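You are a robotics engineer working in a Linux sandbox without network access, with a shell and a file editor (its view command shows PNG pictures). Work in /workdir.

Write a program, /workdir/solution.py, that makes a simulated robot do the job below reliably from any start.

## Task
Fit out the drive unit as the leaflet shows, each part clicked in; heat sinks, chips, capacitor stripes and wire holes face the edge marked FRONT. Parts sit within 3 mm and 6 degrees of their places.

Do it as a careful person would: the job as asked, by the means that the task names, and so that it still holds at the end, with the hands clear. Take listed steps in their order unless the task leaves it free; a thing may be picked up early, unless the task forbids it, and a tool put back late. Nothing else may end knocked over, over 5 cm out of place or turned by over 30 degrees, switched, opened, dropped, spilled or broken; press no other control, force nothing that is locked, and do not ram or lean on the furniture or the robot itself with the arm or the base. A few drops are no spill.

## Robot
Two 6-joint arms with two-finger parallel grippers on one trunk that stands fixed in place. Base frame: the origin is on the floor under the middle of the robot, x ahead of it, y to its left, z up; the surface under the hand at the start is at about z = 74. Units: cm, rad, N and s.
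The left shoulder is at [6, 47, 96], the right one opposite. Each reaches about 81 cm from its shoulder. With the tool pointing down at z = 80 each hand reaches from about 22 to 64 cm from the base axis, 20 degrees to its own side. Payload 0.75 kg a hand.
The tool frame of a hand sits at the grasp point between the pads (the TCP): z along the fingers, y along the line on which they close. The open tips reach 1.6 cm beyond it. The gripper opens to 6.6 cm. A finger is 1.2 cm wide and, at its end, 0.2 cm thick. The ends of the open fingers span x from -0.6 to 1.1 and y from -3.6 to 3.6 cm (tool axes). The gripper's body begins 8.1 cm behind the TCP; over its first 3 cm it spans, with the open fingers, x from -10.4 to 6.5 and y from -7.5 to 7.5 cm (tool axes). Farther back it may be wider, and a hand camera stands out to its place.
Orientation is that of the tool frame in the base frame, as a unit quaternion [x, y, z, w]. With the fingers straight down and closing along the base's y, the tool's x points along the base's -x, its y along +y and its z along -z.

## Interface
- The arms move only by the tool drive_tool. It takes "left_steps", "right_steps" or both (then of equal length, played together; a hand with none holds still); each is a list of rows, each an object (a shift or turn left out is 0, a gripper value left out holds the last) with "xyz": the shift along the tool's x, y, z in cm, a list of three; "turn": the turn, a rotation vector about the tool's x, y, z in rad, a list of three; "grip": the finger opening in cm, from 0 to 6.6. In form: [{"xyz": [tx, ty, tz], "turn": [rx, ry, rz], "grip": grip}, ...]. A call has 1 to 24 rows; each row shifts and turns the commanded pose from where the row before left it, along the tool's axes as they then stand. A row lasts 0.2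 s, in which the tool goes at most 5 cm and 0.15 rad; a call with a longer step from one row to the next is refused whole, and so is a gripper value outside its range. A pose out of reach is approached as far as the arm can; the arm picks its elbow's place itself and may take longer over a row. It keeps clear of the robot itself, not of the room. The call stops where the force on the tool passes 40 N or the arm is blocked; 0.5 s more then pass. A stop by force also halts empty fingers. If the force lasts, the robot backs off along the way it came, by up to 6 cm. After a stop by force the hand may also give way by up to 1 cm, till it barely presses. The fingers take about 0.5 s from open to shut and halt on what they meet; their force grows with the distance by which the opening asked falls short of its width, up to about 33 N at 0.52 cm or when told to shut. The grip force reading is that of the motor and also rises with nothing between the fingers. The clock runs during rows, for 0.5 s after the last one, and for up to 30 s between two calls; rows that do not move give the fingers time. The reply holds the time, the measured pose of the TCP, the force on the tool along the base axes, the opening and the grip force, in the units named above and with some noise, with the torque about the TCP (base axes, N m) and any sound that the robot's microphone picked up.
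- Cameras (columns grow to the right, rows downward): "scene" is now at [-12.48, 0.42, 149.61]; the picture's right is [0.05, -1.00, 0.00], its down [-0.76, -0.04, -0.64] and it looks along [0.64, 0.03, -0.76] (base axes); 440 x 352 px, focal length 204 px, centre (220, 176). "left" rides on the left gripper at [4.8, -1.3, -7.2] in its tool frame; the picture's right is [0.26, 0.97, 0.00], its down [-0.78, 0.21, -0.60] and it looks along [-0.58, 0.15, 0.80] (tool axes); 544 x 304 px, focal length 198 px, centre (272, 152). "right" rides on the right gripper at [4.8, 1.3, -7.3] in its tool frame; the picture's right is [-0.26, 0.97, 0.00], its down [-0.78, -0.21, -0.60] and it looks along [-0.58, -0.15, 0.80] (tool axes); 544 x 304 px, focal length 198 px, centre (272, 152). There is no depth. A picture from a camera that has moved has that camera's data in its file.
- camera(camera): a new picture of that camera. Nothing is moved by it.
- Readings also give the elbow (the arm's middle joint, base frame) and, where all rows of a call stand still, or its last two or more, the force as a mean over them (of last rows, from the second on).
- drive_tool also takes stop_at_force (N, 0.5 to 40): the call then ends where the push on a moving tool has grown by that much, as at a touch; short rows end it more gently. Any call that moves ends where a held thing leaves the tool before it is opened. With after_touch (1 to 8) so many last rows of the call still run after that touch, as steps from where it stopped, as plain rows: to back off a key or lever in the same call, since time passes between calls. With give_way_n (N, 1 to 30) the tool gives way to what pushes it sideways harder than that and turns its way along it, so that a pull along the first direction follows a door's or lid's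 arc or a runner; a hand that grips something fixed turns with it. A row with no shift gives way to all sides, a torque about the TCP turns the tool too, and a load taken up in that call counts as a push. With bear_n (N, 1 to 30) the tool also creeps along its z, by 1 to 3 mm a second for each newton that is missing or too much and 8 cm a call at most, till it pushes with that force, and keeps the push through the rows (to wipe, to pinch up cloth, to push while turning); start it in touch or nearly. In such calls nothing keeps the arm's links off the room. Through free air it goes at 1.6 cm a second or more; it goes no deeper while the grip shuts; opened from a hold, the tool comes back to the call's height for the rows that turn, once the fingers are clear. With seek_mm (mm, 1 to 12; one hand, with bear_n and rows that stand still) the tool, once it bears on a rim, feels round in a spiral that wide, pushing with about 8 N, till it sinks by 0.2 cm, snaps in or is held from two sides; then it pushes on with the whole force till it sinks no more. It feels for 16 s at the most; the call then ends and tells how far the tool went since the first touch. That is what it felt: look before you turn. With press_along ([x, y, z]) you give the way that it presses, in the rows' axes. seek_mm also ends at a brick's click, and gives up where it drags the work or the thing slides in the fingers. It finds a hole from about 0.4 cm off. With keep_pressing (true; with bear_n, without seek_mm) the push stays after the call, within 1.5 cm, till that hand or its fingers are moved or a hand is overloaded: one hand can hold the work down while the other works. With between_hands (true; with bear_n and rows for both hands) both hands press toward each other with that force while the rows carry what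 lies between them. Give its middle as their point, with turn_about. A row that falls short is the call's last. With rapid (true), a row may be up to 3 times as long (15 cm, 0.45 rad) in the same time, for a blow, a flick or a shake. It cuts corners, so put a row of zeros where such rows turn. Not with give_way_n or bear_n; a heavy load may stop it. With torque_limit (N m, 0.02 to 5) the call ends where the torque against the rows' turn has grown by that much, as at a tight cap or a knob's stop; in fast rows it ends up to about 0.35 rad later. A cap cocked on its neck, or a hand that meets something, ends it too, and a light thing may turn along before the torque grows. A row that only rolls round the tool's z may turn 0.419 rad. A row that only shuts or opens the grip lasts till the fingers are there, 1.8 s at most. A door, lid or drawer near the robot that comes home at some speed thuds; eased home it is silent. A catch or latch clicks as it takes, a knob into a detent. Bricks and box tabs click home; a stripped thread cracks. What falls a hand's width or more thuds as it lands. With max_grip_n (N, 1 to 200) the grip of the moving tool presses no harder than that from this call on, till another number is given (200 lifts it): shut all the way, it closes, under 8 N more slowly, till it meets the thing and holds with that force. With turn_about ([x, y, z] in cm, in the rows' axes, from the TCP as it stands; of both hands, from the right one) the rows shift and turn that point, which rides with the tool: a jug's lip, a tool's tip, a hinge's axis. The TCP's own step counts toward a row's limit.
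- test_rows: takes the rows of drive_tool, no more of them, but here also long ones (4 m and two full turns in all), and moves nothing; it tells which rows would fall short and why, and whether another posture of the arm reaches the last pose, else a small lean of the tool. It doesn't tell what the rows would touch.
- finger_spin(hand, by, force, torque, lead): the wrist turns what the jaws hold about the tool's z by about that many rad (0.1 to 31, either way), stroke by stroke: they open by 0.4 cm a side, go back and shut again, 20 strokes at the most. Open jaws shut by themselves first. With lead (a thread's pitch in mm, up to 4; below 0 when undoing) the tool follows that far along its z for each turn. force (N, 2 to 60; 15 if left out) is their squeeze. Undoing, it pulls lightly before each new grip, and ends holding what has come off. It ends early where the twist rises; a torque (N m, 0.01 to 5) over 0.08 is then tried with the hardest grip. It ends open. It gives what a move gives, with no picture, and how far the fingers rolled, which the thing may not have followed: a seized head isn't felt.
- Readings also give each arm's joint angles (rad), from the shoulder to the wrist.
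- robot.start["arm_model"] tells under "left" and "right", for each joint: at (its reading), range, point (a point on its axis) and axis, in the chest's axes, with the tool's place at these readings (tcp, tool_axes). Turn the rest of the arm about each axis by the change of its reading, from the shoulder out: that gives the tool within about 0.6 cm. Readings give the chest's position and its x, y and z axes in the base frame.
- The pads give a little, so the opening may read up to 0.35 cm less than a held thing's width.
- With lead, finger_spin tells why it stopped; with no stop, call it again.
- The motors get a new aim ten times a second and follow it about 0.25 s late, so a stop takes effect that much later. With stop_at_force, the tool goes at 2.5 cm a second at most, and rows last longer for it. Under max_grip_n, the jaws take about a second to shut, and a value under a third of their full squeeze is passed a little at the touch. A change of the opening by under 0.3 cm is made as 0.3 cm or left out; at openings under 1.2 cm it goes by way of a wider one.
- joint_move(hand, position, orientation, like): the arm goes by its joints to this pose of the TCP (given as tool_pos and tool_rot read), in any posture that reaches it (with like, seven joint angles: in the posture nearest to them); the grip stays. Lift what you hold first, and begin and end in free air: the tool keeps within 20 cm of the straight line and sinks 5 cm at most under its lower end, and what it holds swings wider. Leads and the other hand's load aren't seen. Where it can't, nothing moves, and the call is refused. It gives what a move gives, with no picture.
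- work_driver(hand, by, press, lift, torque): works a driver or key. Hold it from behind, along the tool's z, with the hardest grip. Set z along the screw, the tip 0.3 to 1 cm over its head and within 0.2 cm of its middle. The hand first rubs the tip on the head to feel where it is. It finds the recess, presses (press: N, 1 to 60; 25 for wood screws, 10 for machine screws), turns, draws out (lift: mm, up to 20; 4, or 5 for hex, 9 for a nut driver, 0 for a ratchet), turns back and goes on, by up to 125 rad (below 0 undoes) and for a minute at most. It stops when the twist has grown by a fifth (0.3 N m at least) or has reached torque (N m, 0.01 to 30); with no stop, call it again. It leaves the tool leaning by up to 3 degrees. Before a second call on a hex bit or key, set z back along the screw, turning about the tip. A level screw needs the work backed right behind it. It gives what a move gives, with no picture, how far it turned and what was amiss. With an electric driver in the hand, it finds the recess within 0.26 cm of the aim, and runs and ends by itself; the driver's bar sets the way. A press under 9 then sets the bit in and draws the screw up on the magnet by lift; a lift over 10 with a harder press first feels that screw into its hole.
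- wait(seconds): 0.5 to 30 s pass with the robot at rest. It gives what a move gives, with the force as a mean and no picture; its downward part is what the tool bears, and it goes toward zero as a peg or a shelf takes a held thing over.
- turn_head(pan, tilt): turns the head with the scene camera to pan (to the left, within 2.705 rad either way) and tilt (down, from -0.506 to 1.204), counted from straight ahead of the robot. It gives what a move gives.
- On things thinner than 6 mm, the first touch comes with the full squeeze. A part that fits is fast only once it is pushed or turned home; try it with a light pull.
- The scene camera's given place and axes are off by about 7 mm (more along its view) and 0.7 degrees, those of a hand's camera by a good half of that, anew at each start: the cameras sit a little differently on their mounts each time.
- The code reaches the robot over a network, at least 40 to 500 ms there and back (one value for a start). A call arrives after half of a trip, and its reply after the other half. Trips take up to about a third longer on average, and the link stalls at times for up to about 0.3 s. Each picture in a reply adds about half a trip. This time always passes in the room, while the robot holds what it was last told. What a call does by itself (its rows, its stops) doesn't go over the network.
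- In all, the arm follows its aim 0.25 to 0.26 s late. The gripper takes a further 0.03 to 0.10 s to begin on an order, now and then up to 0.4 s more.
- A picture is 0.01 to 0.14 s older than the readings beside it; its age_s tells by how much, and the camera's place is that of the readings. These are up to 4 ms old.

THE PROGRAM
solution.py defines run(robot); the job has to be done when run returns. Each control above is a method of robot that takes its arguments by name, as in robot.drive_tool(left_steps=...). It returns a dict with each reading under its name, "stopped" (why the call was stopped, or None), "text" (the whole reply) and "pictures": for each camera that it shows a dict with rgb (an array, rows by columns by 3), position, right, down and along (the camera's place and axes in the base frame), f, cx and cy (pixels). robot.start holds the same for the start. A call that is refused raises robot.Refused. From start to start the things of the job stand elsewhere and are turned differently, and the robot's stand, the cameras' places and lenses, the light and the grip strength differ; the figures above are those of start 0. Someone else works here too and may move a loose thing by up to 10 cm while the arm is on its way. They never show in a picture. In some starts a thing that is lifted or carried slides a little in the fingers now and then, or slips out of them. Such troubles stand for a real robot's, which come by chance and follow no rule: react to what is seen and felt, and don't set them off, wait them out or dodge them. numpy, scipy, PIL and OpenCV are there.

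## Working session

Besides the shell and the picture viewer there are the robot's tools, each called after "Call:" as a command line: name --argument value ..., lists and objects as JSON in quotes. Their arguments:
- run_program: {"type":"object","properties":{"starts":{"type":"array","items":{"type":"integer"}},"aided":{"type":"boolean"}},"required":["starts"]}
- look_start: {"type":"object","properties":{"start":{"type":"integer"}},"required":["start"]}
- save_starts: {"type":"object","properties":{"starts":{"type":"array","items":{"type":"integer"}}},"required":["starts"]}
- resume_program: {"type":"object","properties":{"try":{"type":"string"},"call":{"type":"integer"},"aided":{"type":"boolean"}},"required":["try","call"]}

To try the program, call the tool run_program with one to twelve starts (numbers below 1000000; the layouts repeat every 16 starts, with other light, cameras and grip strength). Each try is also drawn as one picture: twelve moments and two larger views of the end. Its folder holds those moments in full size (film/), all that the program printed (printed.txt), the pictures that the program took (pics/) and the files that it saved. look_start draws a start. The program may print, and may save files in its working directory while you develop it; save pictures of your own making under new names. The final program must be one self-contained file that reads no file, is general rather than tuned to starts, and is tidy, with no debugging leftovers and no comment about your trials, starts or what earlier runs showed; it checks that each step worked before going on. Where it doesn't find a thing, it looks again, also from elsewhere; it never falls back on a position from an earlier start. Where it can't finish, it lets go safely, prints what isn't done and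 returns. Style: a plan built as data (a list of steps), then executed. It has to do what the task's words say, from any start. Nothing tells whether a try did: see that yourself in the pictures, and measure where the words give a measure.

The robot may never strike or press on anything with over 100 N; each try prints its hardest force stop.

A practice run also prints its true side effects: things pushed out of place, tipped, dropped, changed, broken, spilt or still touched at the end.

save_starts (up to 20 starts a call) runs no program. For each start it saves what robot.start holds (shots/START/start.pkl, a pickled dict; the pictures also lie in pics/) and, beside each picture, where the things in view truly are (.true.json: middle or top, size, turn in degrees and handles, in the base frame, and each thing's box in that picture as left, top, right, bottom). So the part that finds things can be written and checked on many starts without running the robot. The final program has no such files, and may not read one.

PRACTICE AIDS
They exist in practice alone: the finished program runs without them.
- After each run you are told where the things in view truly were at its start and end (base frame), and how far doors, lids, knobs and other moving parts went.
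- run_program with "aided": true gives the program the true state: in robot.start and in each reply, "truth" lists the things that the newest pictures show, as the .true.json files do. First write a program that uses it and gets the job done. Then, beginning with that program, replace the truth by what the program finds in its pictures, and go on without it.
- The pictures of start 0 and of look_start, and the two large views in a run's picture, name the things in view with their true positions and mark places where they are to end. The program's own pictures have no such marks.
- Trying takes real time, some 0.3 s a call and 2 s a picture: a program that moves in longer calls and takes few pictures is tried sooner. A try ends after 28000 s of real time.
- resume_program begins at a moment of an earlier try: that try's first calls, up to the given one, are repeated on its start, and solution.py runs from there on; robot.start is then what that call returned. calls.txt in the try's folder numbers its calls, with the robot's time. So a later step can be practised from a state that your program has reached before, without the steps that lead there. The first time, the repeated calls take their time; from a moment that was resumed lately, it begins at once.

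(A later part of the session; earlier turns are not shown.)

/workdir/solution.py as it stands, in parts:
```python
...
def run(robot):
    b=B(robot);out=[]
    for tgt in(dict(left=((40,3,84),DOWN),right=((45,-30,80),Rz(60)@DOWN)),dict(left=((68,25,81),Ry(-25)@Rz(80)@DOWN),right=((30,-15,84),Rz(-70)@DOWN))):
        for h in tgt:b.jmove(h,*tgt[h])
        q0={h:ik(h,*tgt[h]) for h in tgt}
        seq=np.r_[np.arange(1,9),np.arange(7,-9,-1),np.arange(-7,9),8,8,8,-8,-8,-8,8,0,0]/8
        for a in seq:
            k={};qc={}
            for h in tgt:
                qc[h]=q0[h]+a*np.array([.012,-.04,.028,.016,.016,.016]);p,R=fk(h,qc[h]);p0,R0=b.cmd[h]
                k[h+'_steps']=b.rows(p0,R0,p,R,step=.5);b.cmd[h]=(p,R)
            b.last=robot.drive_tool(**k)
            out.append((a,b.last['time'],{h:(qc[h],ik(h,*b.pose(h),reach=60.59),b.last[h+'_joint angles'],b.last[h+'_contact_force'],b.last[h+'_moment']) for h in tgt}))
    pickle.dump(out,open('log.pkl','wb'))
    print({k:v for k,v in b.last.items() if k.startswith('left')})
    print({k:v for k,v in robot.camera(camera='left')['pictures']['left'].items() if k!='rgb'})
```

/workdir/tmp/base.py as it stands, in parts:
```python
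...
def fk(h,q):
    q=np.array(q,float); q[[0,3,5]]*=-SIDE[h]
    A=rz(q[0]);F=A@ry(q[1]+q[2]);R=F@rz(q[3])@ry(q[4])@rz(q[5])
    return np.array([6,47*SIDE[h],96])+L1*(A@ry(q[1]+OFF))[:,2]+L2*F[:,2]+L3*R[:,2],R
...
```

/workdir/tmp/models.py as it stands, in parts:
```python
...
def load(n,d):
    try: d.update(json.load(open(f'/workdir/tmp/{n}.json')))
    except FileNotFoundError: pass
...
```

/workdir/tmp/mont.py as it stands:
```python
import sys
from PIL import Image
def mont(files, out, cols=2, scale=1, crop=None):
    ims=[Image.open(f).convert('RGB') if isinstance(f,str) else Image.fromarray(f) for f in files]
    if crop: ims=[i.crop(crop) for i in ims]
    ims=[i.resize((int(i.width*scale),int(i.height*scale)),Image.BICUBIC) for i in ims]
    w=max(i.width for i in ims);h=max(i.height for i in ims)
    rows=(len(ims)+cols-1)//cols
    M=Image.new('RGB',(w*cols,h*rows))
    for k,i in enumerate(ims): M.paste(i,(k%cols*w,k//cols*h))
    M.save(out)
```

Call:
run_program --starts '[7,23]' --aided true

```text
start 7: the program crashed; ended at 56 s after 46 calls; force stops 0; side effects: none; picture: runs/007_start7/film.png
truly, at the start (base frame, cm): drive unit middle [29.7, -4.5, 76.0], turned -89.0 degrees; power card middle [42.5, 32.0, 77.0], turned -90.0 degrees; power card middle [42.5, 25.0, 77.0], turned -90.0 degrees; power card middle [42.5, 18.0, 77.0], turned -90.0 degrees; control card middle [37.0, 22.0, 77.0], turned -90.0 degrees; relay middle [57.8, 29.5, 75.8], turned 146.0 degrees; relay middle [51.9, 13.2, 75.8], turned -78.0 degrees; relay middle [34.2, 39.0, 74.9], turned 112.0 degrees; capacitor middle [37.3, -22.8, 76.0], turned 173.0 degrees; capacitor middle [40.2, -34.0, 76.0], turned 142.0 degrees; choke middle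 [46.1, -30.4, 75.2], turned 112.0 degrees; choke middle [46.5, -4.6, 75.2], turned 63.0 degrees; blue fuse middle [36.4, 45.4, 74.4], turned 102.0 degrees; red fuse middle [50.0, 25.3, 74.4], turned -114.0 degrees; yellow fuse middle [28.2, 12.9, 74.8], turned -83.0 degrees; three-way terminal block middle [43.0, -23.5, 75.3], turned 179.0 degrees
truly, at the end (base frame, cm): drive unit middle [29.7, -4.5, 76.0], turned -89.0 degrees; power card middle [42.5, 32.0, 77.0], turned -90.0 degrees; power card middle [42.5, 25.0, 77.0], turned -90.0 degrees; power card middle [42.5, 18.0, 77.0], turned -90.0 degrees; control card middle [37.0, 22.0, 77.0], turned -90.0 degrees; relay middle [57.8, 29.5, 75.8], turned 146.0 degrees; relay middle [51.9, 13.2, 75.8], turned -78.0 degrees; relay middle [34.2, 39.0, 74.9], turned 112.0 degrees; capacitor middle [37.3, -22.8, 76.0], turned 173.0 degrees; capacitor middle [40.2, -34.0, 76.0], turned 142.0 degrees; choke middle [46.1, -30.4, 75.2], turned 112.0 degrees; choke middle [46.5, -4.6, 75.2], turned 63.0 degrees; blue fuse middle [36.4, 45.4, 74.4], turned 102.0 degrees; red fuse middle [50.0, 25.3, 74.4], turned -114.0 degrees; yellow fuse middle [28.2, 12.9, 74.8], turned -83.0 degrees; three-way terminal block middle [43.0, -23.5, 75.3], turned 179.0 degrees
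Traceback (most recent call last):
  File "solution.py", line 94, in run
    b.last=robot.drive_tool(**k)
           ~~~~~~~~~~~~~~~~^^^^^
Refused: give rows for one hand, or as many for the one as for the other

start 23: the program crashed; ended at 41 s after 46 calls; force stops 0; side effects: none; picture: runs/007_start23/film.png
truly, at the start (base frame, cm): drive unit middle [29.7, -4.5, 76.0], turned -89.0 degrees; power card middle [42.5, 32.0, 77.0], turned -90.0 degrees; power card middle [42.5, 25.0, 77.0], turned -90.0 degrees; power card middle [42.5, 18.0, 77.0], turned -90.0 degrees; control card middle [37.0, 22.0, 77.0], turned -90.0 degrees; relay middle [57.8, 29.5, 75.8], turned 146.0 degrees; relay middle [51.9, 13.2, 75.8], turned -78.0 degrees; relay middle [34.2, 38.9, 74.9], turned 112.0 degrees; capacitor middle [37.3, -22.8, 76.0], turned 173.0 degrees; capacitor middle [40.2, -34.1, 76.0], turned 142.0 degrees; choke middle [46.1, -30.4, 75.2], turned 112.0 degrees; choke middle [46.5, -4.6, 75.2], turned 63.0 degrees; blue fuse middle [36.4, 45.4, 74.4], turned 102.0 degrees; red fuse middle [50.0, 25.3, 74.4], turned -114.0 degrees; yellow fuse middle [28.2, 12.9, 74.8], turned -83.0 degrees; three-way terminal block middle [43.0, -23.5, 75.3], turned 179.0 degrees
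truly, at the end (base frame, cm): drive unit middle [29.7, -4.5, 76.0], turned -89.0 degrees; power card middle [42.5, 32.0, 77.0], turned -90.0 degrees; power card middle [42.5, 25.0, 77.0], turned -90.0 degrees; power card middle [42.5, 18.0, 77.0], turned -90.0 degrees; control card middle [37.0, 22.0, 77.0], turned -90.0 degrees; relay middle [57.8, 29.5, 75.8], turned 146.0 degrees; relay middle [51.9, 13.2, 75.8], turned -78.0 degrees; relay middle [34.2, 38.9, 74.9], turned 112.0 degrees; capacitor middle [37.3, -22.8, 76.0], turned 173.0 degrees; capacitor middle [40.2, -34.1, 76.0], turned 142.0 degrees; choke middle [46.1, -30.4, 75.2], turned 112.0 degrees; choke middle [46.5, -4.6, 75.2], turned 63.0 degrees; blue fuse middle [36.4, 45.4, 74.4], turned 102.0 degrees; red fuse middle [50.0, 25.3, 74.4], turned -114.0 degrees; yellow fuse middle [28.2, 12.9, 74.8], turned -83.0 degrees; three-way terminal block middle [43.0, -23.5, 75.3], turned 179.0 degrees
Traceback (most recent call last):
  File "solution.py", line 94, in run
    b.last=robot.drive_tool(**k)
           ~~~~~~~~~~~~~~~~^^^^^
Refused: give rows for one hand, or as many for the one as for the other
```

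```bash
cd /workdir && sed -i 's/step=.5);b.cmd/step=4.9);b.cmd/' solution.py
```

```text
(no output)
```

Call:
run_program --starts '[7]' --aided true

```text
start 7: the program ran to its end; ended at 129 s after 103 calls; force stops 1, the hardest at 47 N; side effects: none; picture: runs/008_start7/film.png
truly, at the start (base frame, cm): drive unit middle [29.7, -4.5, 76.0], turned -89.0 degrees; power card middle [42.5, 32.0, 77.0], turned -90.0 degrees; power card middle [42.5, 25.0, 77.0], turned -90.0 degrees; power card middle [42.5, 18.0, 77.0], turned -90.0 degrees; control card middle [37.0, 22.0, 77.0], turned -90.0 degrees; relay middle [57.8, 29.5, 75.8], turned 146.0 degrees; relay middle [51.9, 13.2, 75.8], turned -78.0 degrees; relay middle [34.2, 39.0, 74.9], turned 112.0 degrees; capacitor middle [37.3, -22.8, 76.0], turned 173.0 degrees; capacitor middle [40.2, -34.0, 76.0], turned 142.0 degrees; choke middle [46.1, -30.4, 75.2], turned 112.0 degrees; choke middle [46.5, -4.6, 75.2], turned 63.0 degrees; blue fuse middle [36.4, 45.4, 74.4], turned 102.0 degrees; red fuse middle [50.0, 25.3, 74.4], turned -114.0 degrees; yellow fuse middle [28.2, 12.9, 74.8], turned -83.0 degrees; three-way terminal block middle [43.0, -23.5, 75.3], turned 179.0 degrees
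truly, at the end (base frame, cm): drive unit middle [29.7, -4.5, 76.0], turned -89.0 degrees; power card middle [42.5, 32.0, 77.0], turned -90.0 degrees; power card middle [42.5, 25.0, 77.0], turned -90.0 degrees; power card middle [42.5, 18.0, 77.0], turned -90.0 degrees; control card middle [37.0, 22.0, 77.0], turned -90.0 degrees; relay middle [57.8, 29.5, 75.8], turned 146.0 degrees; relay middle [51.9, 13.2, 75.8], turned -78.0 degrees; relay middle [34.2, 39.0, 74.9], turned 112.0 degrees; capacitor middle [37.3, -22.8, 76.0], turned 173.0 degrees; capacitor middle [40.2, -34.0, 76.0], turned 142.0 degrees; choke middle [46.1, -30.4, 75.2], turned 112.0 degrees; choke middle [46.5, -4.6, 75.2], turned 63.0 degrees; red fuse middle [50.0, 25.3, 74.4], turned -114.0 degrees; yellow fuse middle [28.2, 12.9, 74.8], turned -83.0 degrees; five-way terminal block middle [31.8, -35.9, 75.3], turned -143.0 degrees; two-way terminal block middle [27.6, -28.2, 75.3], turned 101.0 degrees
STOP stopped in row 11 (left hand): the force on the tool passed its limit at 47 N (the readings are from after the stop); the commanded pose is now the measured one
left t 65.4 to [68. 25. 81.] err [-6.88 -9.12  0.89] [  3.26   6.57 -17.16] F [-4.5, 1.5, 5.7] stopped in row 11 (left hand): the force on the tool passed its limit at 47 N (the readings are from after the stop); the commanded pose is now the measured one ['stops so far: 1, the hardest at 47 N', 'stopped in row 11 (left hand): the force on the tool passed its limit at 47 N (the readings are from after the stop); the commanded pose is now the measured one']
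{'left_tool_pos': [61.28, 15.75, 82.26], 'left_tool_rot': [-0.506, 0.847, -0.111, 0.12], 'left_contact_force': [-0.3, 1.6, 2.0], 'left_mean force': [-1.02, 0.44, 0.89], 'left_moment': [0.06, 0.23, 0.06], 'left_finger_gap': 6.24, 'left_grip_force': 0.1, 'left_joint angles': [0.548, 0.974, 0.0, 0.826, -0.124, 1.035, 1.672], 'left_elbow': [30.01, 32.31, 107.9], "left joints allow a turn about the tool's z of": [4.712, -1.396]}
{'position': array([57.81, 11.39, 89.15]), 'right': array([-0.9204,  0.2206, -0.3228]), 'down': array([-0.0036,  0.8207,  0.5712]), 'along': array([ 0.3909,  0.527 , -0.7546]), 'f': 198.5, 'cx': 272.0, 'cy': 152.0, 'age_s': 0.091}
```

View /workdir/runs/008_start7/film.png

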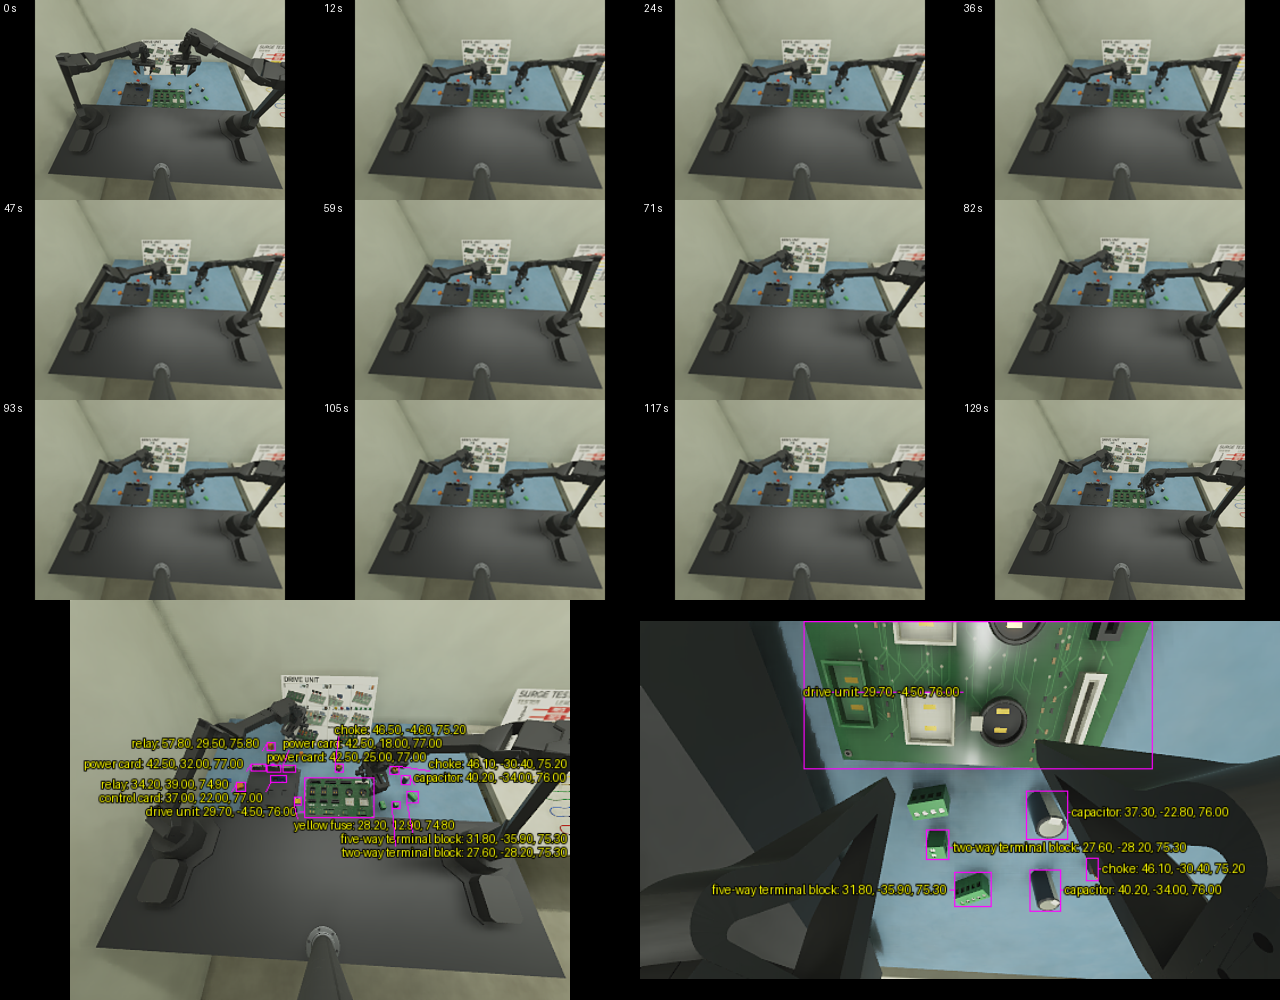

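```bash
cd /workdir && python3 - <<'E'
import pickle,numpy as np
np.set_printoptions(precision=1,suppress=True,linewidth=200)
o=pickle.load(open('runs/008_start7/log.pkl','rb'))
n=len(o)//2
for h,sl in(('left',o[:n]),):
    q0=sl[-1][2][h][0];print(h,q0.round(2))
    for a,t,d in sl:
        qc,q,j,F,M=d[h];j=np.delete(j,2)
        print('%5.2f'%a,' '.join('%5.1f'%x for x in (q-q0)*1e3),'| lag',' '.join('%5.1f'%x for x in (qc-q)*1e3),'| dj',' '.join('%2.0f'%x for x in (j-q)*1e3),F)
E
```

```text
left [0.9 0.8 1.  0.  1.3 0.9]
 0.12   1.4   6.6 -27.3  -1.3  22.3  -2.4 | lag   0.1 -11.6  30.8   3.3 -20.3   4.4 | dj  1  2 -3  1  1 -2 [3.6, -3.1, 1.9]
 0.25   2.1   8.6 -25.7  -1.8  25.8  -1.5 | lag   0.9 -18.6  32.7   5.8 -21.8   5.5 | dj -0  0  2  2 -2 -0 [5.2, -4.8, 1.1]
 0.38   3.4   5.9  -2.9  -2.2  13.0   7.9 | lag   1.1 -20.9  13.4   8.2  -7.0  -1.9 | dj -0  3 -5  2  1 -3 [8.0, -9.2, 0.0]
 0.50   4.3   7.0  -1.6   2.7  14.2   7.7 | lag   1.7 -27.0  15.6   5.3  -6.2   0.3 | dj -1  2 -1  0 -1 -1 [8.4, -9.7, -0.5]
 0.62   6.1   6.7   6.7   3.9  14.6   9.2 | lag   1.4 -31.7  10.8   6.1  -4.6   0.8 | dj  1  2 -2 -1 -0 -2 [8.9, -11.4, -1.8]
 0.75   7.6   5.5   8.7   2.7  15.4  10.9 | lag   1.4 -35.5  12.3   9.3  -3.4   1.1 | dj -1  1 -0  0 -2 -2 [9.4, -12.3, -1.4]
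 0.88  10.2   0.2  13.0  10.2  16.8  13.7 | lag   0.3 -35.2  11.5   3.8  -2.8   0.3 | dj -0  2 -3 -0 -0 -4 [5.3, -6.3, -2.6]
 1.00  10.4  -4.7  15.5  11.5  17.6  13.6 | lag   1.6 -35.3  12.5   4.5  -1.6   2.4 | dj -0  2 -2  1  1 -4 [9.5, -10.8, -1.8]
 0.88  10.2  -5.3  15.9  11.9  20.6  13.4 | lag   0.3 -29.7   8.6   2.1  -6.6   0.6 | dj -0  1 -3  0 -0 -3 [-0.8, -0.1, -3.2]
 0.75  10.2  -7.1  17.0  11.9  21.3  13.4 | lag  -1.2 -22.9   4.0   0.1  -9.3  -1.4 | dj -0  3 -4  0  0 -3 [-2.0, 2.6, -1.5]
 0.62   9.2  -5.3  13.2  11.8  23.3  12.4 | lag  -1.7 -19.7   4.3  -1.8 -13.3  -2.4 | dj -0  1 -2  0 -2 -2 [0.1, 0.1, -1.7]
 0.50   9.0  -6.4  14.1   6.5  17.1  11.4 | lag  -3.0 -13.6  -0.1   1.5  -9.1  -3.4 | dj  0  2 -3  1 -1 -1 [0.1, 0.4, -0.8]
 0.38   6.6  -7.5  13.4   4.4  14.9  11.6 | lag  -2.1  -7.5  -2.9   1.6  -8.9  -5.6 | dj  0  3 -3  1  2 -2 [-4.2, 6.3, -0.8]
 0.25   5.7  -5.3  -3.9   4.1  17.2  12.7 | lag  -2.7  -4.7  10.9  -0.1 -13.2  -8.7 | dj -1  1  1  1 -3 -3 [-6.9, 8.5, -0.2]
 0.12   2.8  -4.7  -8.2   3.3  15.3   4.0 | lag  -1.3  -0.3  11.7  -1.3 -13.3  -2.0 | dj  0  0 -1 -0 -1 -2 [-4.6, 4.5, 1.9]
 0.00   0.4  -6.0  -4.3   2.9  10.0   3.8 | lag  -0.4   6.0   4.3  -2.9 -10.0  -3.8 | dj -0  4 -5  0  1 -2 [-6.1, 6.3, 2.2]
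-0.12  -0.7   2.0  -9.0   2.0  11.0   2.8 | lag  -0.8   3.0   5.5  -4.0 -13.0  -4.8 | dj -1  1 -1  1 -2 -1 [-7.3, 9.4, -0.1]
-0.25  -2.1   2.5  -7.9  -5.2  -1.1  -2.8 | lag  -0.9   7.5   0.9   1.2  -2.9  -1.2 | dj  0  2 -3 -2  1 -1 [-6.1, 8.7, 0.4]
-0.38  -1.3  11.5 -14.7  -8.7   4.3  -1.3 | lag  -3.2   3.5   4.2   2.7 -10.3  -4.7 | dj -1  2 -2  2  0 -3 [-8.0, 10.3, 0.2]
-0.50  -4.9  12.9 -16.7  -9.4  -0.7  -2.6 | lag  -1.1   7.1   2.7   1.4  -7.3  -5.4 | dj -0  1  0  0  0 -1 [-4.6, 4.0, 1.5]
-0.62  -5.9  14.5 -16.0  -8.1  -4.6  -3.9 | lag  -1.6  10.5  -1.5  -1.9  -5.4  -6.1 | dj  1  1 -1 -1  0 -1 [-4.6, 5.2, 1.1]
-0.75  -6.9  21.3 -18.7 -15.2  -6.5  -9.2 | lag  -2.1   8.7  -2.3   3.2  -5.5  -2.8 | dj  0  2 -3 -1 -0 -2 [-8.9, 12.0, -0.7]
-0.88  -8.2  29.5 -24.9 -15.2  -8.5 -10.4 | lag  -2.3   5.5   0.4   1.2  -5.5  -3.6 | dj  1  3 -6 -1  2 -2 [-9.1, 11.7, 0.2]
-1.00  -9.4  36.3 -32.8 -16.5  -5.9 -11.4 | lag  -2.6   3.7   4.8   0.5 -10.1  -4.6 | dj -1  1 -3  0 -1 -3 [-7.6, 9.3, -0.3]
-0.88 -10.1  37.6 -33.9 -16.5  -6.1 -12.0 | lag  -0.4  -2.6   9.4   2.5  -7.9  -2.0 | dj -1  2 -3  0 -0 -2 [-1.4, 0.4, 0.7]
-0.75  -9.7  37.5 -33.4 -16.5  -6.5 -11.6 | lag   0.7  -7.5  12.4   4.5  -5.5  -0.4 | dj -1  2 -2  0  2 -2 [1.2, -1.7, -0.2]
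-0.62  -8.6  38.5 -34.3 -14.5  -2.5 -13.0 | lag   1.1 -13.5  16.8   4.5  -7.5   3.0 | dj -0  1 -1  0 -0 -1 [1.9, -2.0, -0.5]
-0.50  -7.6  36.3 -28.7 -15.8  -4.4 -11.7 | lag   1.6 -16.3  14.7   7.8  -3.6   3.7 | dj -1  3 -5  2  2 -2 [5.5, -6.8, 0.2]
-0.38  -4.9  37.0 -27.6 -16.7  -1.7  -8.8 | lag   0.4 -22.0  17.1  10.7  -4.3   2.8 | dj -0  3 -4  3  1 -3 [6.2, -7.1, -0.1]
-0.25  -5.0  38.6 -30.0  -8.2   8.1  -7.0 | lag   2.0 -28.6  23.0   4.2 -12.1   3.0 | dj  0  1 -1 -1 -1  0 [5.1, -6.8, -1.8]
-0.12  -2.0  37.6 -27.0  -9.4   7.7  -3.7 | lag   0.5 -32.6  23.5   7.4  -9.7   1.7 | dj -2  2 -2  2 -0 -1 [7.7, -9.7, -2.1]
 0.00  -0.3  36.7 -24.8  -8.6  12.0  -2.2 | lag   0.3 -36.7  24.8   8.6 -12.0   2.2 | dj  0  1 -2  2 -1  0 [7.5, -9.6, -2.1]
 0.12   1.9  33.7 -15.5  -7.8  11.3  -0.2 | lag  -0.4 -38.7  19.0   9.8  -9.3   2.2 | dj  0  3 -2  1  2  0 [8.7, -11.8, -2.5]
 0.25   3.4  29.5 -12.3  -7.8  12.3   3.3 | lag  -0.4 -39.5  19.3  11.8  -8.3   0.7 | dj -0  1 -2  1  1 -1 [8.4, -12.2, -2.5]
 0.38   3.7  21.5  -3.1   1.3  12.8   5.3 | lag   0.8 -36.5  13.6   4.7  -6.8   0.7 | dj -1  4 -5  1  2 -0 [9.9, -12.4, -1.6]
 0.50   4.0  13.2   5.7   1.3  12.3   5.6 | lag   2.0 -33.2   8.3   6.7  -4.3   2.4 | dj -1  2 -1  1  1 -1 [9.4, -11.1, -2.1]
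 0.62   6.2   9.1   9.0   3.9   9.9   5.2 | lag   1.3 -34.1   8.5   6.1   0.1   4.8 | dj  1  3 -5 -1  3 -0 [8.8, -11.4, -2.3]
 0.75   8.2   6.0  10.5   3.9  11.5   7.2 | lag   0.8 -36.0  10.5   8.1   0.5   4.8 | dj  1  3 -2 -1  2 -0 [8.4, -12.6, -1.7]
 0.88   8.7   1.9  14.4  12.2  17.8  11.7 | lag   1.8 -36.9  10.1   1.8  -3.8   2.3 | dj  0  1 -1 -0 -1 -2 [3.4, -4.9, -3.5]
 1.00   9.8  -3.7  17.0  11.9  17.9  13.0 | lag   2.2 -36.3  11.0   4.1  -1.9   3.0 | dj  0  3 -4  0  1  1 [5.9, -8.5, -3.0]
 1.00  10.0  -4.3  17.2  11.9  18.3  13.1 | lag   2.0 -35.7  10.8   4.1  -2.3   2.9 | dj  0  4 -4  0  2  1 [7.6, -7.4, -2.6]
 1.00  10.0  -4.9  18.4  11.9  17.8  13.2 | lag   2.0 -35.1   9.6   4.1  -1.8   2.8 | dj  0  3 -3  0  3  1 [6.5, -8.6, -2.5]
 1.00  10.2  -5.5  18.5  11.9  18.2  13.3 | lag   1.8 -34.5   9.5   4.1  -2.2   2.7 | dj -0  3 -3  2  2  1 [4.9, -7.0, -3.0]
-1.00 -10.9  39.3 -33.5 -15.8  -2.6 -13.0 | lag  -1.1   0.7   5.5  -0.2 -13.4  -3.0 | dj -0  2 -0 -0 -2 -3 [-7.2, 9.3, 1.4]
-1.00 -10.8  37.2 -29.7 -18.1 -11.1 -14.2 | lag  -1.2   2.8   1.7   2.1  -4.9  -1.8 | dj -0  4 -6  1  4 -2 [-4.1, 5.4, 1.5]
-1.00 -10.8  38.0 -30.9 -18.1 -10.8 -14.3 | lag  -1.2   2.0   2.9   2.1  -5.2  -1.7 | dj -0  4 -5  1  3 -2 [-5.2, 5.8, 1.5]
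 1.00   8.3   5.4   2.3  10.1  22.3   5.9 | lag   3.7 -45.4  25.7   5.9  -6.3  10.1 | dj  1  1 -1 -0 -1 -1 [7.9, -11.0, -1.8]
 0.00   0.2   2.9  -5.9  -0.1  13.0   4.3 | lag  -0.2  -2.9   5.9   0.1 -13.0  -4.3 | dj -0  2 -2 -2  0 -1 [-6.1, 7.3, 0.3]
 0.00   0.6   2.7  -5.5  -3.4  10.4   5.4 | lag  -0.6  -2.7   5.5   3.4 -10.4  -5.4 | dj -1  2 -2  0  1 -2 [-5.7, 6.6, 1.5]
```

```bash
cd /workdir; python3 - <<'E'
import sys;sys.path.insert(0,'tmp')
from mont import mont
mont([f'shots/{s}/pics/000_scene.png' for s in (3,5,9,11,12,15)],'tmp/a.png',2,2.3,crop=(30,50,420,270))
E
```

```text
(no output)
```

View /workdir/tmp/a.png

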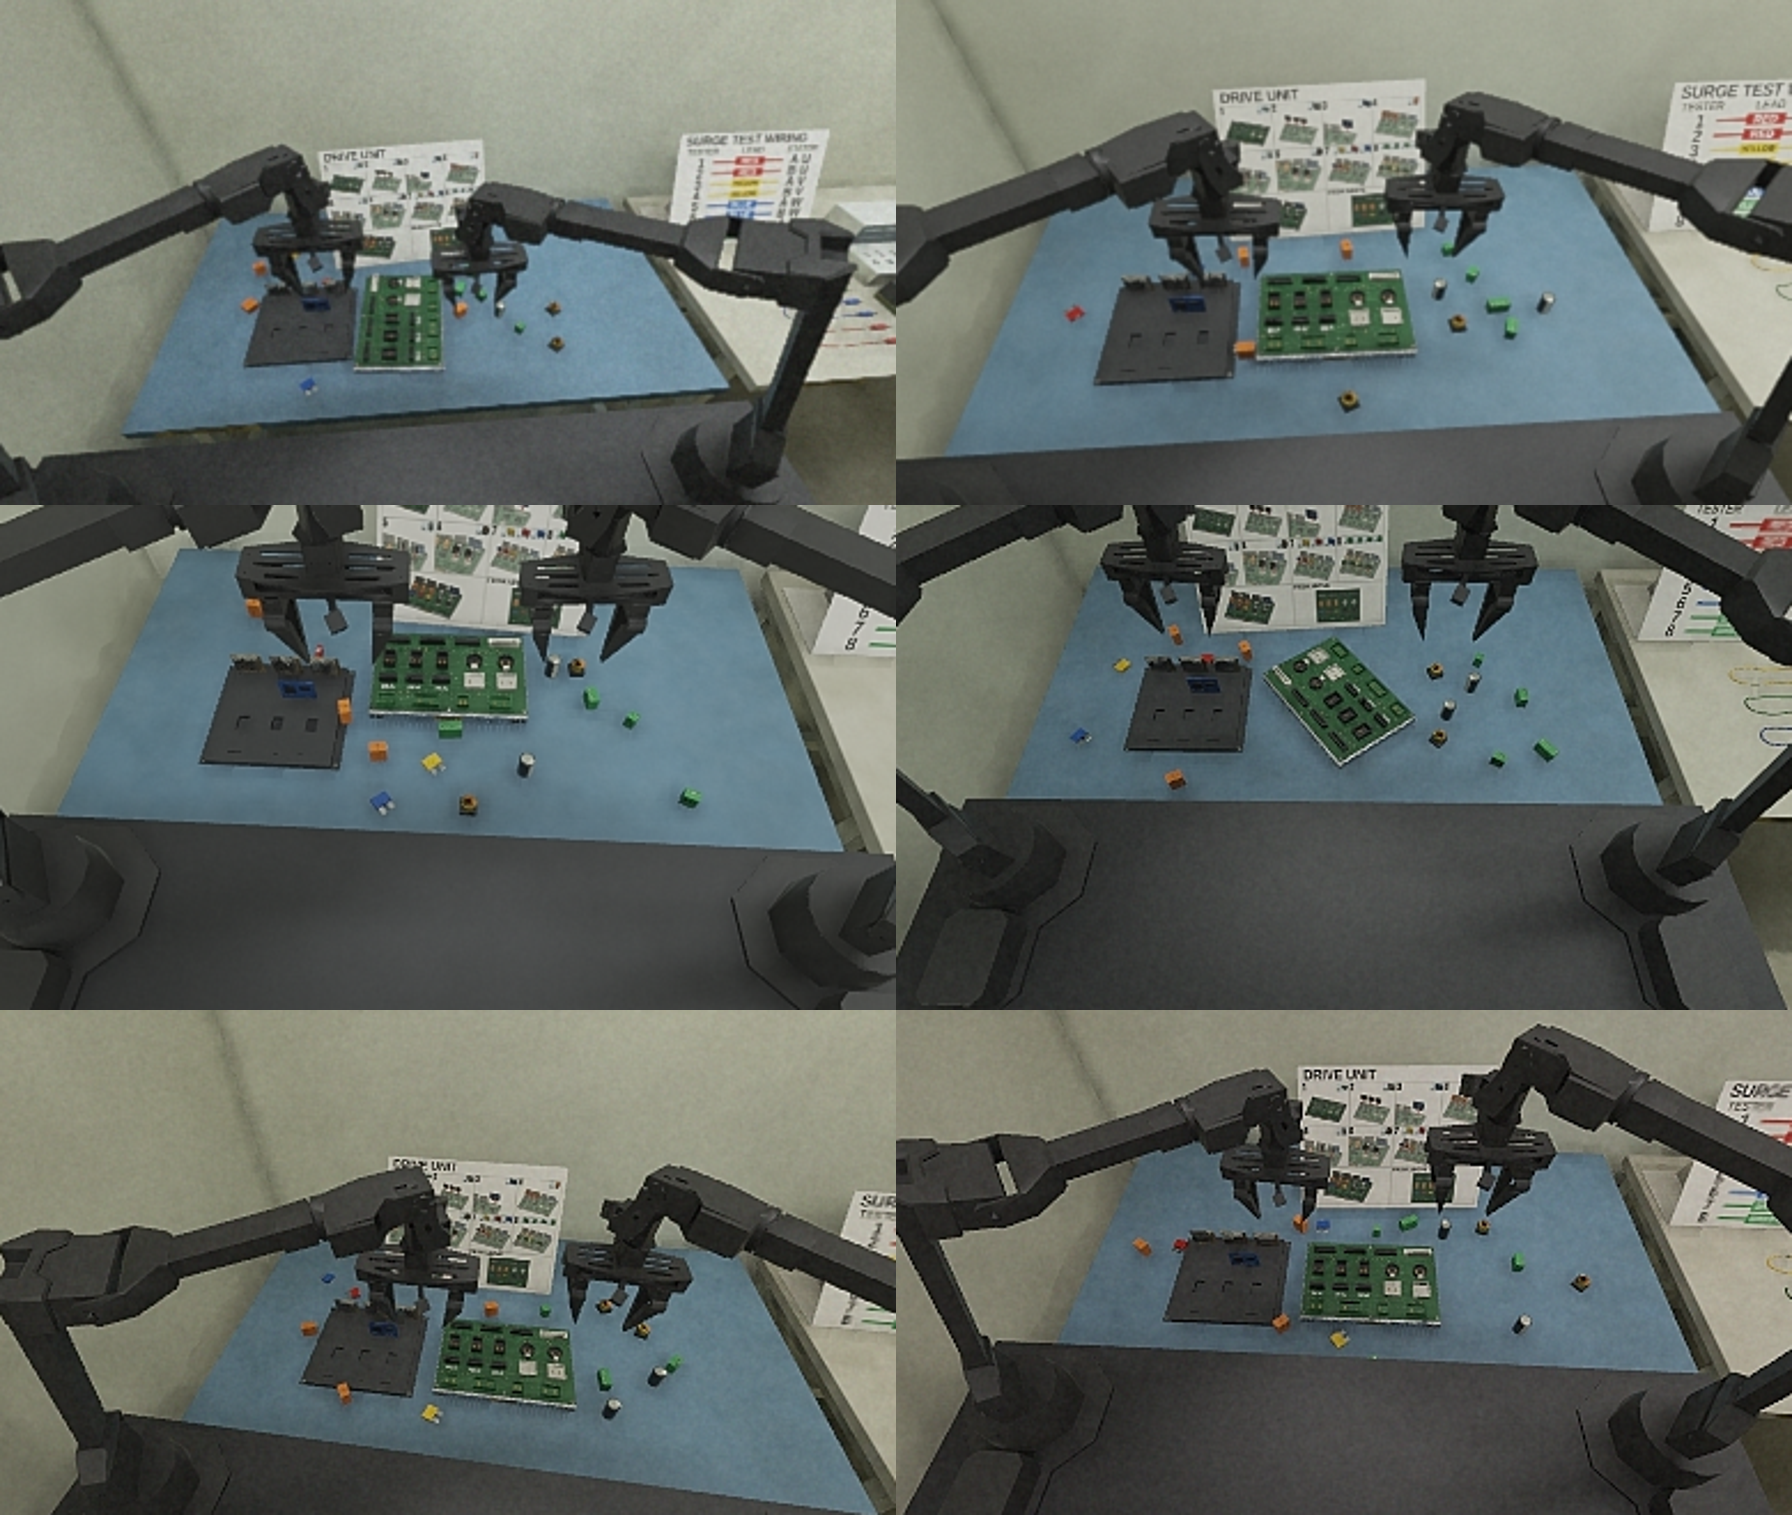

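```bash
cd /workdir && python3 - <<'E'
import pickle,numpy as np,sys
sys.path.insert(0,'tmp')
from base import *
np.set_printoptions(precision=2,suppress=True,linewidth=200)
o=pickle.load(open('runs/008_start7/log.pkl','rb'))
n=len(o)//2
for h,sl in(('left',o[:n]),('right',o[:n]),('right',o[n:])):
    A=[];T=[];E=[]
    for a,t,d in sl:
        qc,q,j,F,M=d[h];p,R=fk(h,q)
        J=np.array([np.r_[(fk(h,q+1e-5*e)[0]-p)/100,Rot.from_matrix(fk(h,q+1e-5*e)[1]@R.T).as_rotvec()]/1e-5 for e in np.eye(6)])
        T.append(-J@np.r_[F,M]);A.append(qc-q);E.append(np.delete(j,2)-q)
    A=np.array(A);T=np.array(T)
    print(h,q)
    for i in range(6):
        c=np.corrcoef(A[:,i],T[:,i])[0,1];k=1/np.polyfit(T[:,i],A[:,i],1)[0]
        print('  j',i,'k %.0f..%.0f'%(np.polyfit(A[:,i],T[:,i],1)[0],k),'corr %.2f'%c,'tau',np.percentile(T[:,i],[10,90]),'lag',np.percentile(A[:,i],[10,90])*1e3)
E
python3 - <<'E'
import pickle
s=pickle.load(open('/workdir/shots/0/start.pkl','rb'))
print(s['arm_model']['left'])
E
```

```text
left [ 0.91  0.85  0.96 -0.    1.34  0.92]
  j 0 k 30..1337 corr 0.15 tau [-0.47  0.4 ] lag [-2.18  1.96]
  j 1 k -31..-110 corr -0.54 tau [-1.5   1.24] lag [-36.54   5.59]
  j 2 k 217..471 corr 0.68 tau [-3.08  3.5 ] lag [ 0.83 23.12]
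  j 3 k 19..75 corr 0.50 tau [-0.16  0.17] lag [-0.43  8.29]
  j 4 k 163..1246 corr 0.36 tau [-2.43  2.99] lag [-13.24  -2.16]
  j 5 k 5..14 corr 0.58 tau [-0.04  0.04] lag [-4.95  3.8 ]
right [ 0.41  0.49  1.79  0.02  0.87 -0.65]
  j 0 k 10..789 corr 0.11 tau [-0.18  0.21] lag [-2.91  2.95]
  j 1 k -11..-115 corr -0.31 tau [-1.02  0.57] lag [-26.76  11.06]
  j 2 k 280..326 corr 0.93 tau [-3.05  2.78] lag [-11.78   8.97]
  j 3 k 18..40 corr 0.68 tau [-0.11  0.14] lag [-21.12 -10.27]
  j 4 k 337..702 corr 0.69 tau [-1.81  1.94] lag [-5.77  1.95]
  j 5 k 8..23 corr 0.60 tau [-0.07  0.07] lag [ 4.06 14.22]
right [0.93 0.33 1.87 0.01 0.93 2.15]
  j 0 k 4..3482 corr 0.04 tau [-0.18  0.3 ] lag [-7.1  -2.36]
  j 1 k -17..-40 corr -0.65 tau [-0.84  0.27] lag [-6.17 28.97]
  j 2 k 283..310 corr 0.96 tau [-2.9   2.77] lag [-14.71   5.22]
  j 3 k 18..57 corr 0.57 tau [-0.12  0.14] lag [-8.04  1.21]
  j 4 k 349..576 corr 0.78 tau [-1.68  1.89] lag [-12.04  -2.71]
  j 5 k 7..22 corr 0.58 tau [-0.05  0.06] lag [-7.48  2.31]
{'at': [0.81123, 0.53163, 0.0, 1.14092, 0.00192, 1.48283, 0.80704], 'range': [[-3.05433, 3.05433], [-1.81514, 1.22173], [0.0, 0.0], [0.03491, 3.10669], [-3.05433, 3.05433], [-1.8326, 2.19911], [-3.05433, 3.05433]], 'point': [[6.0, 47.0, -4.81], [6.0, 47.0, 0.0], [6.0, 47.0, 0.0], [20.01, 32.25, 22.84], [33.71, 17.82, 20.81], [40.56, 10.61, 19.79], [40.44, 10.7, 9.32]], 'axis': [[0.0, 0.0, -1.0], [0.7252, 0.6886, 0.0], [0.0, 0.0, 0.0], [0.7252, 0.6886, 0.0], [-0.685, 0.7214, 0.1016], [0.725, 0.6887, -0.0019], [0.0108, -0.0087, 0.9999]], 'slides': [False, False, False, False, False, False, False], 'tcp': [40.35, 10.78, -0.18], 'tool_axes': [[-0.9999, 0.0033, 0.0101], [0.0033, 1.0, 0.0086], [-0.01, 0.0087, -0.9999]]}
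```

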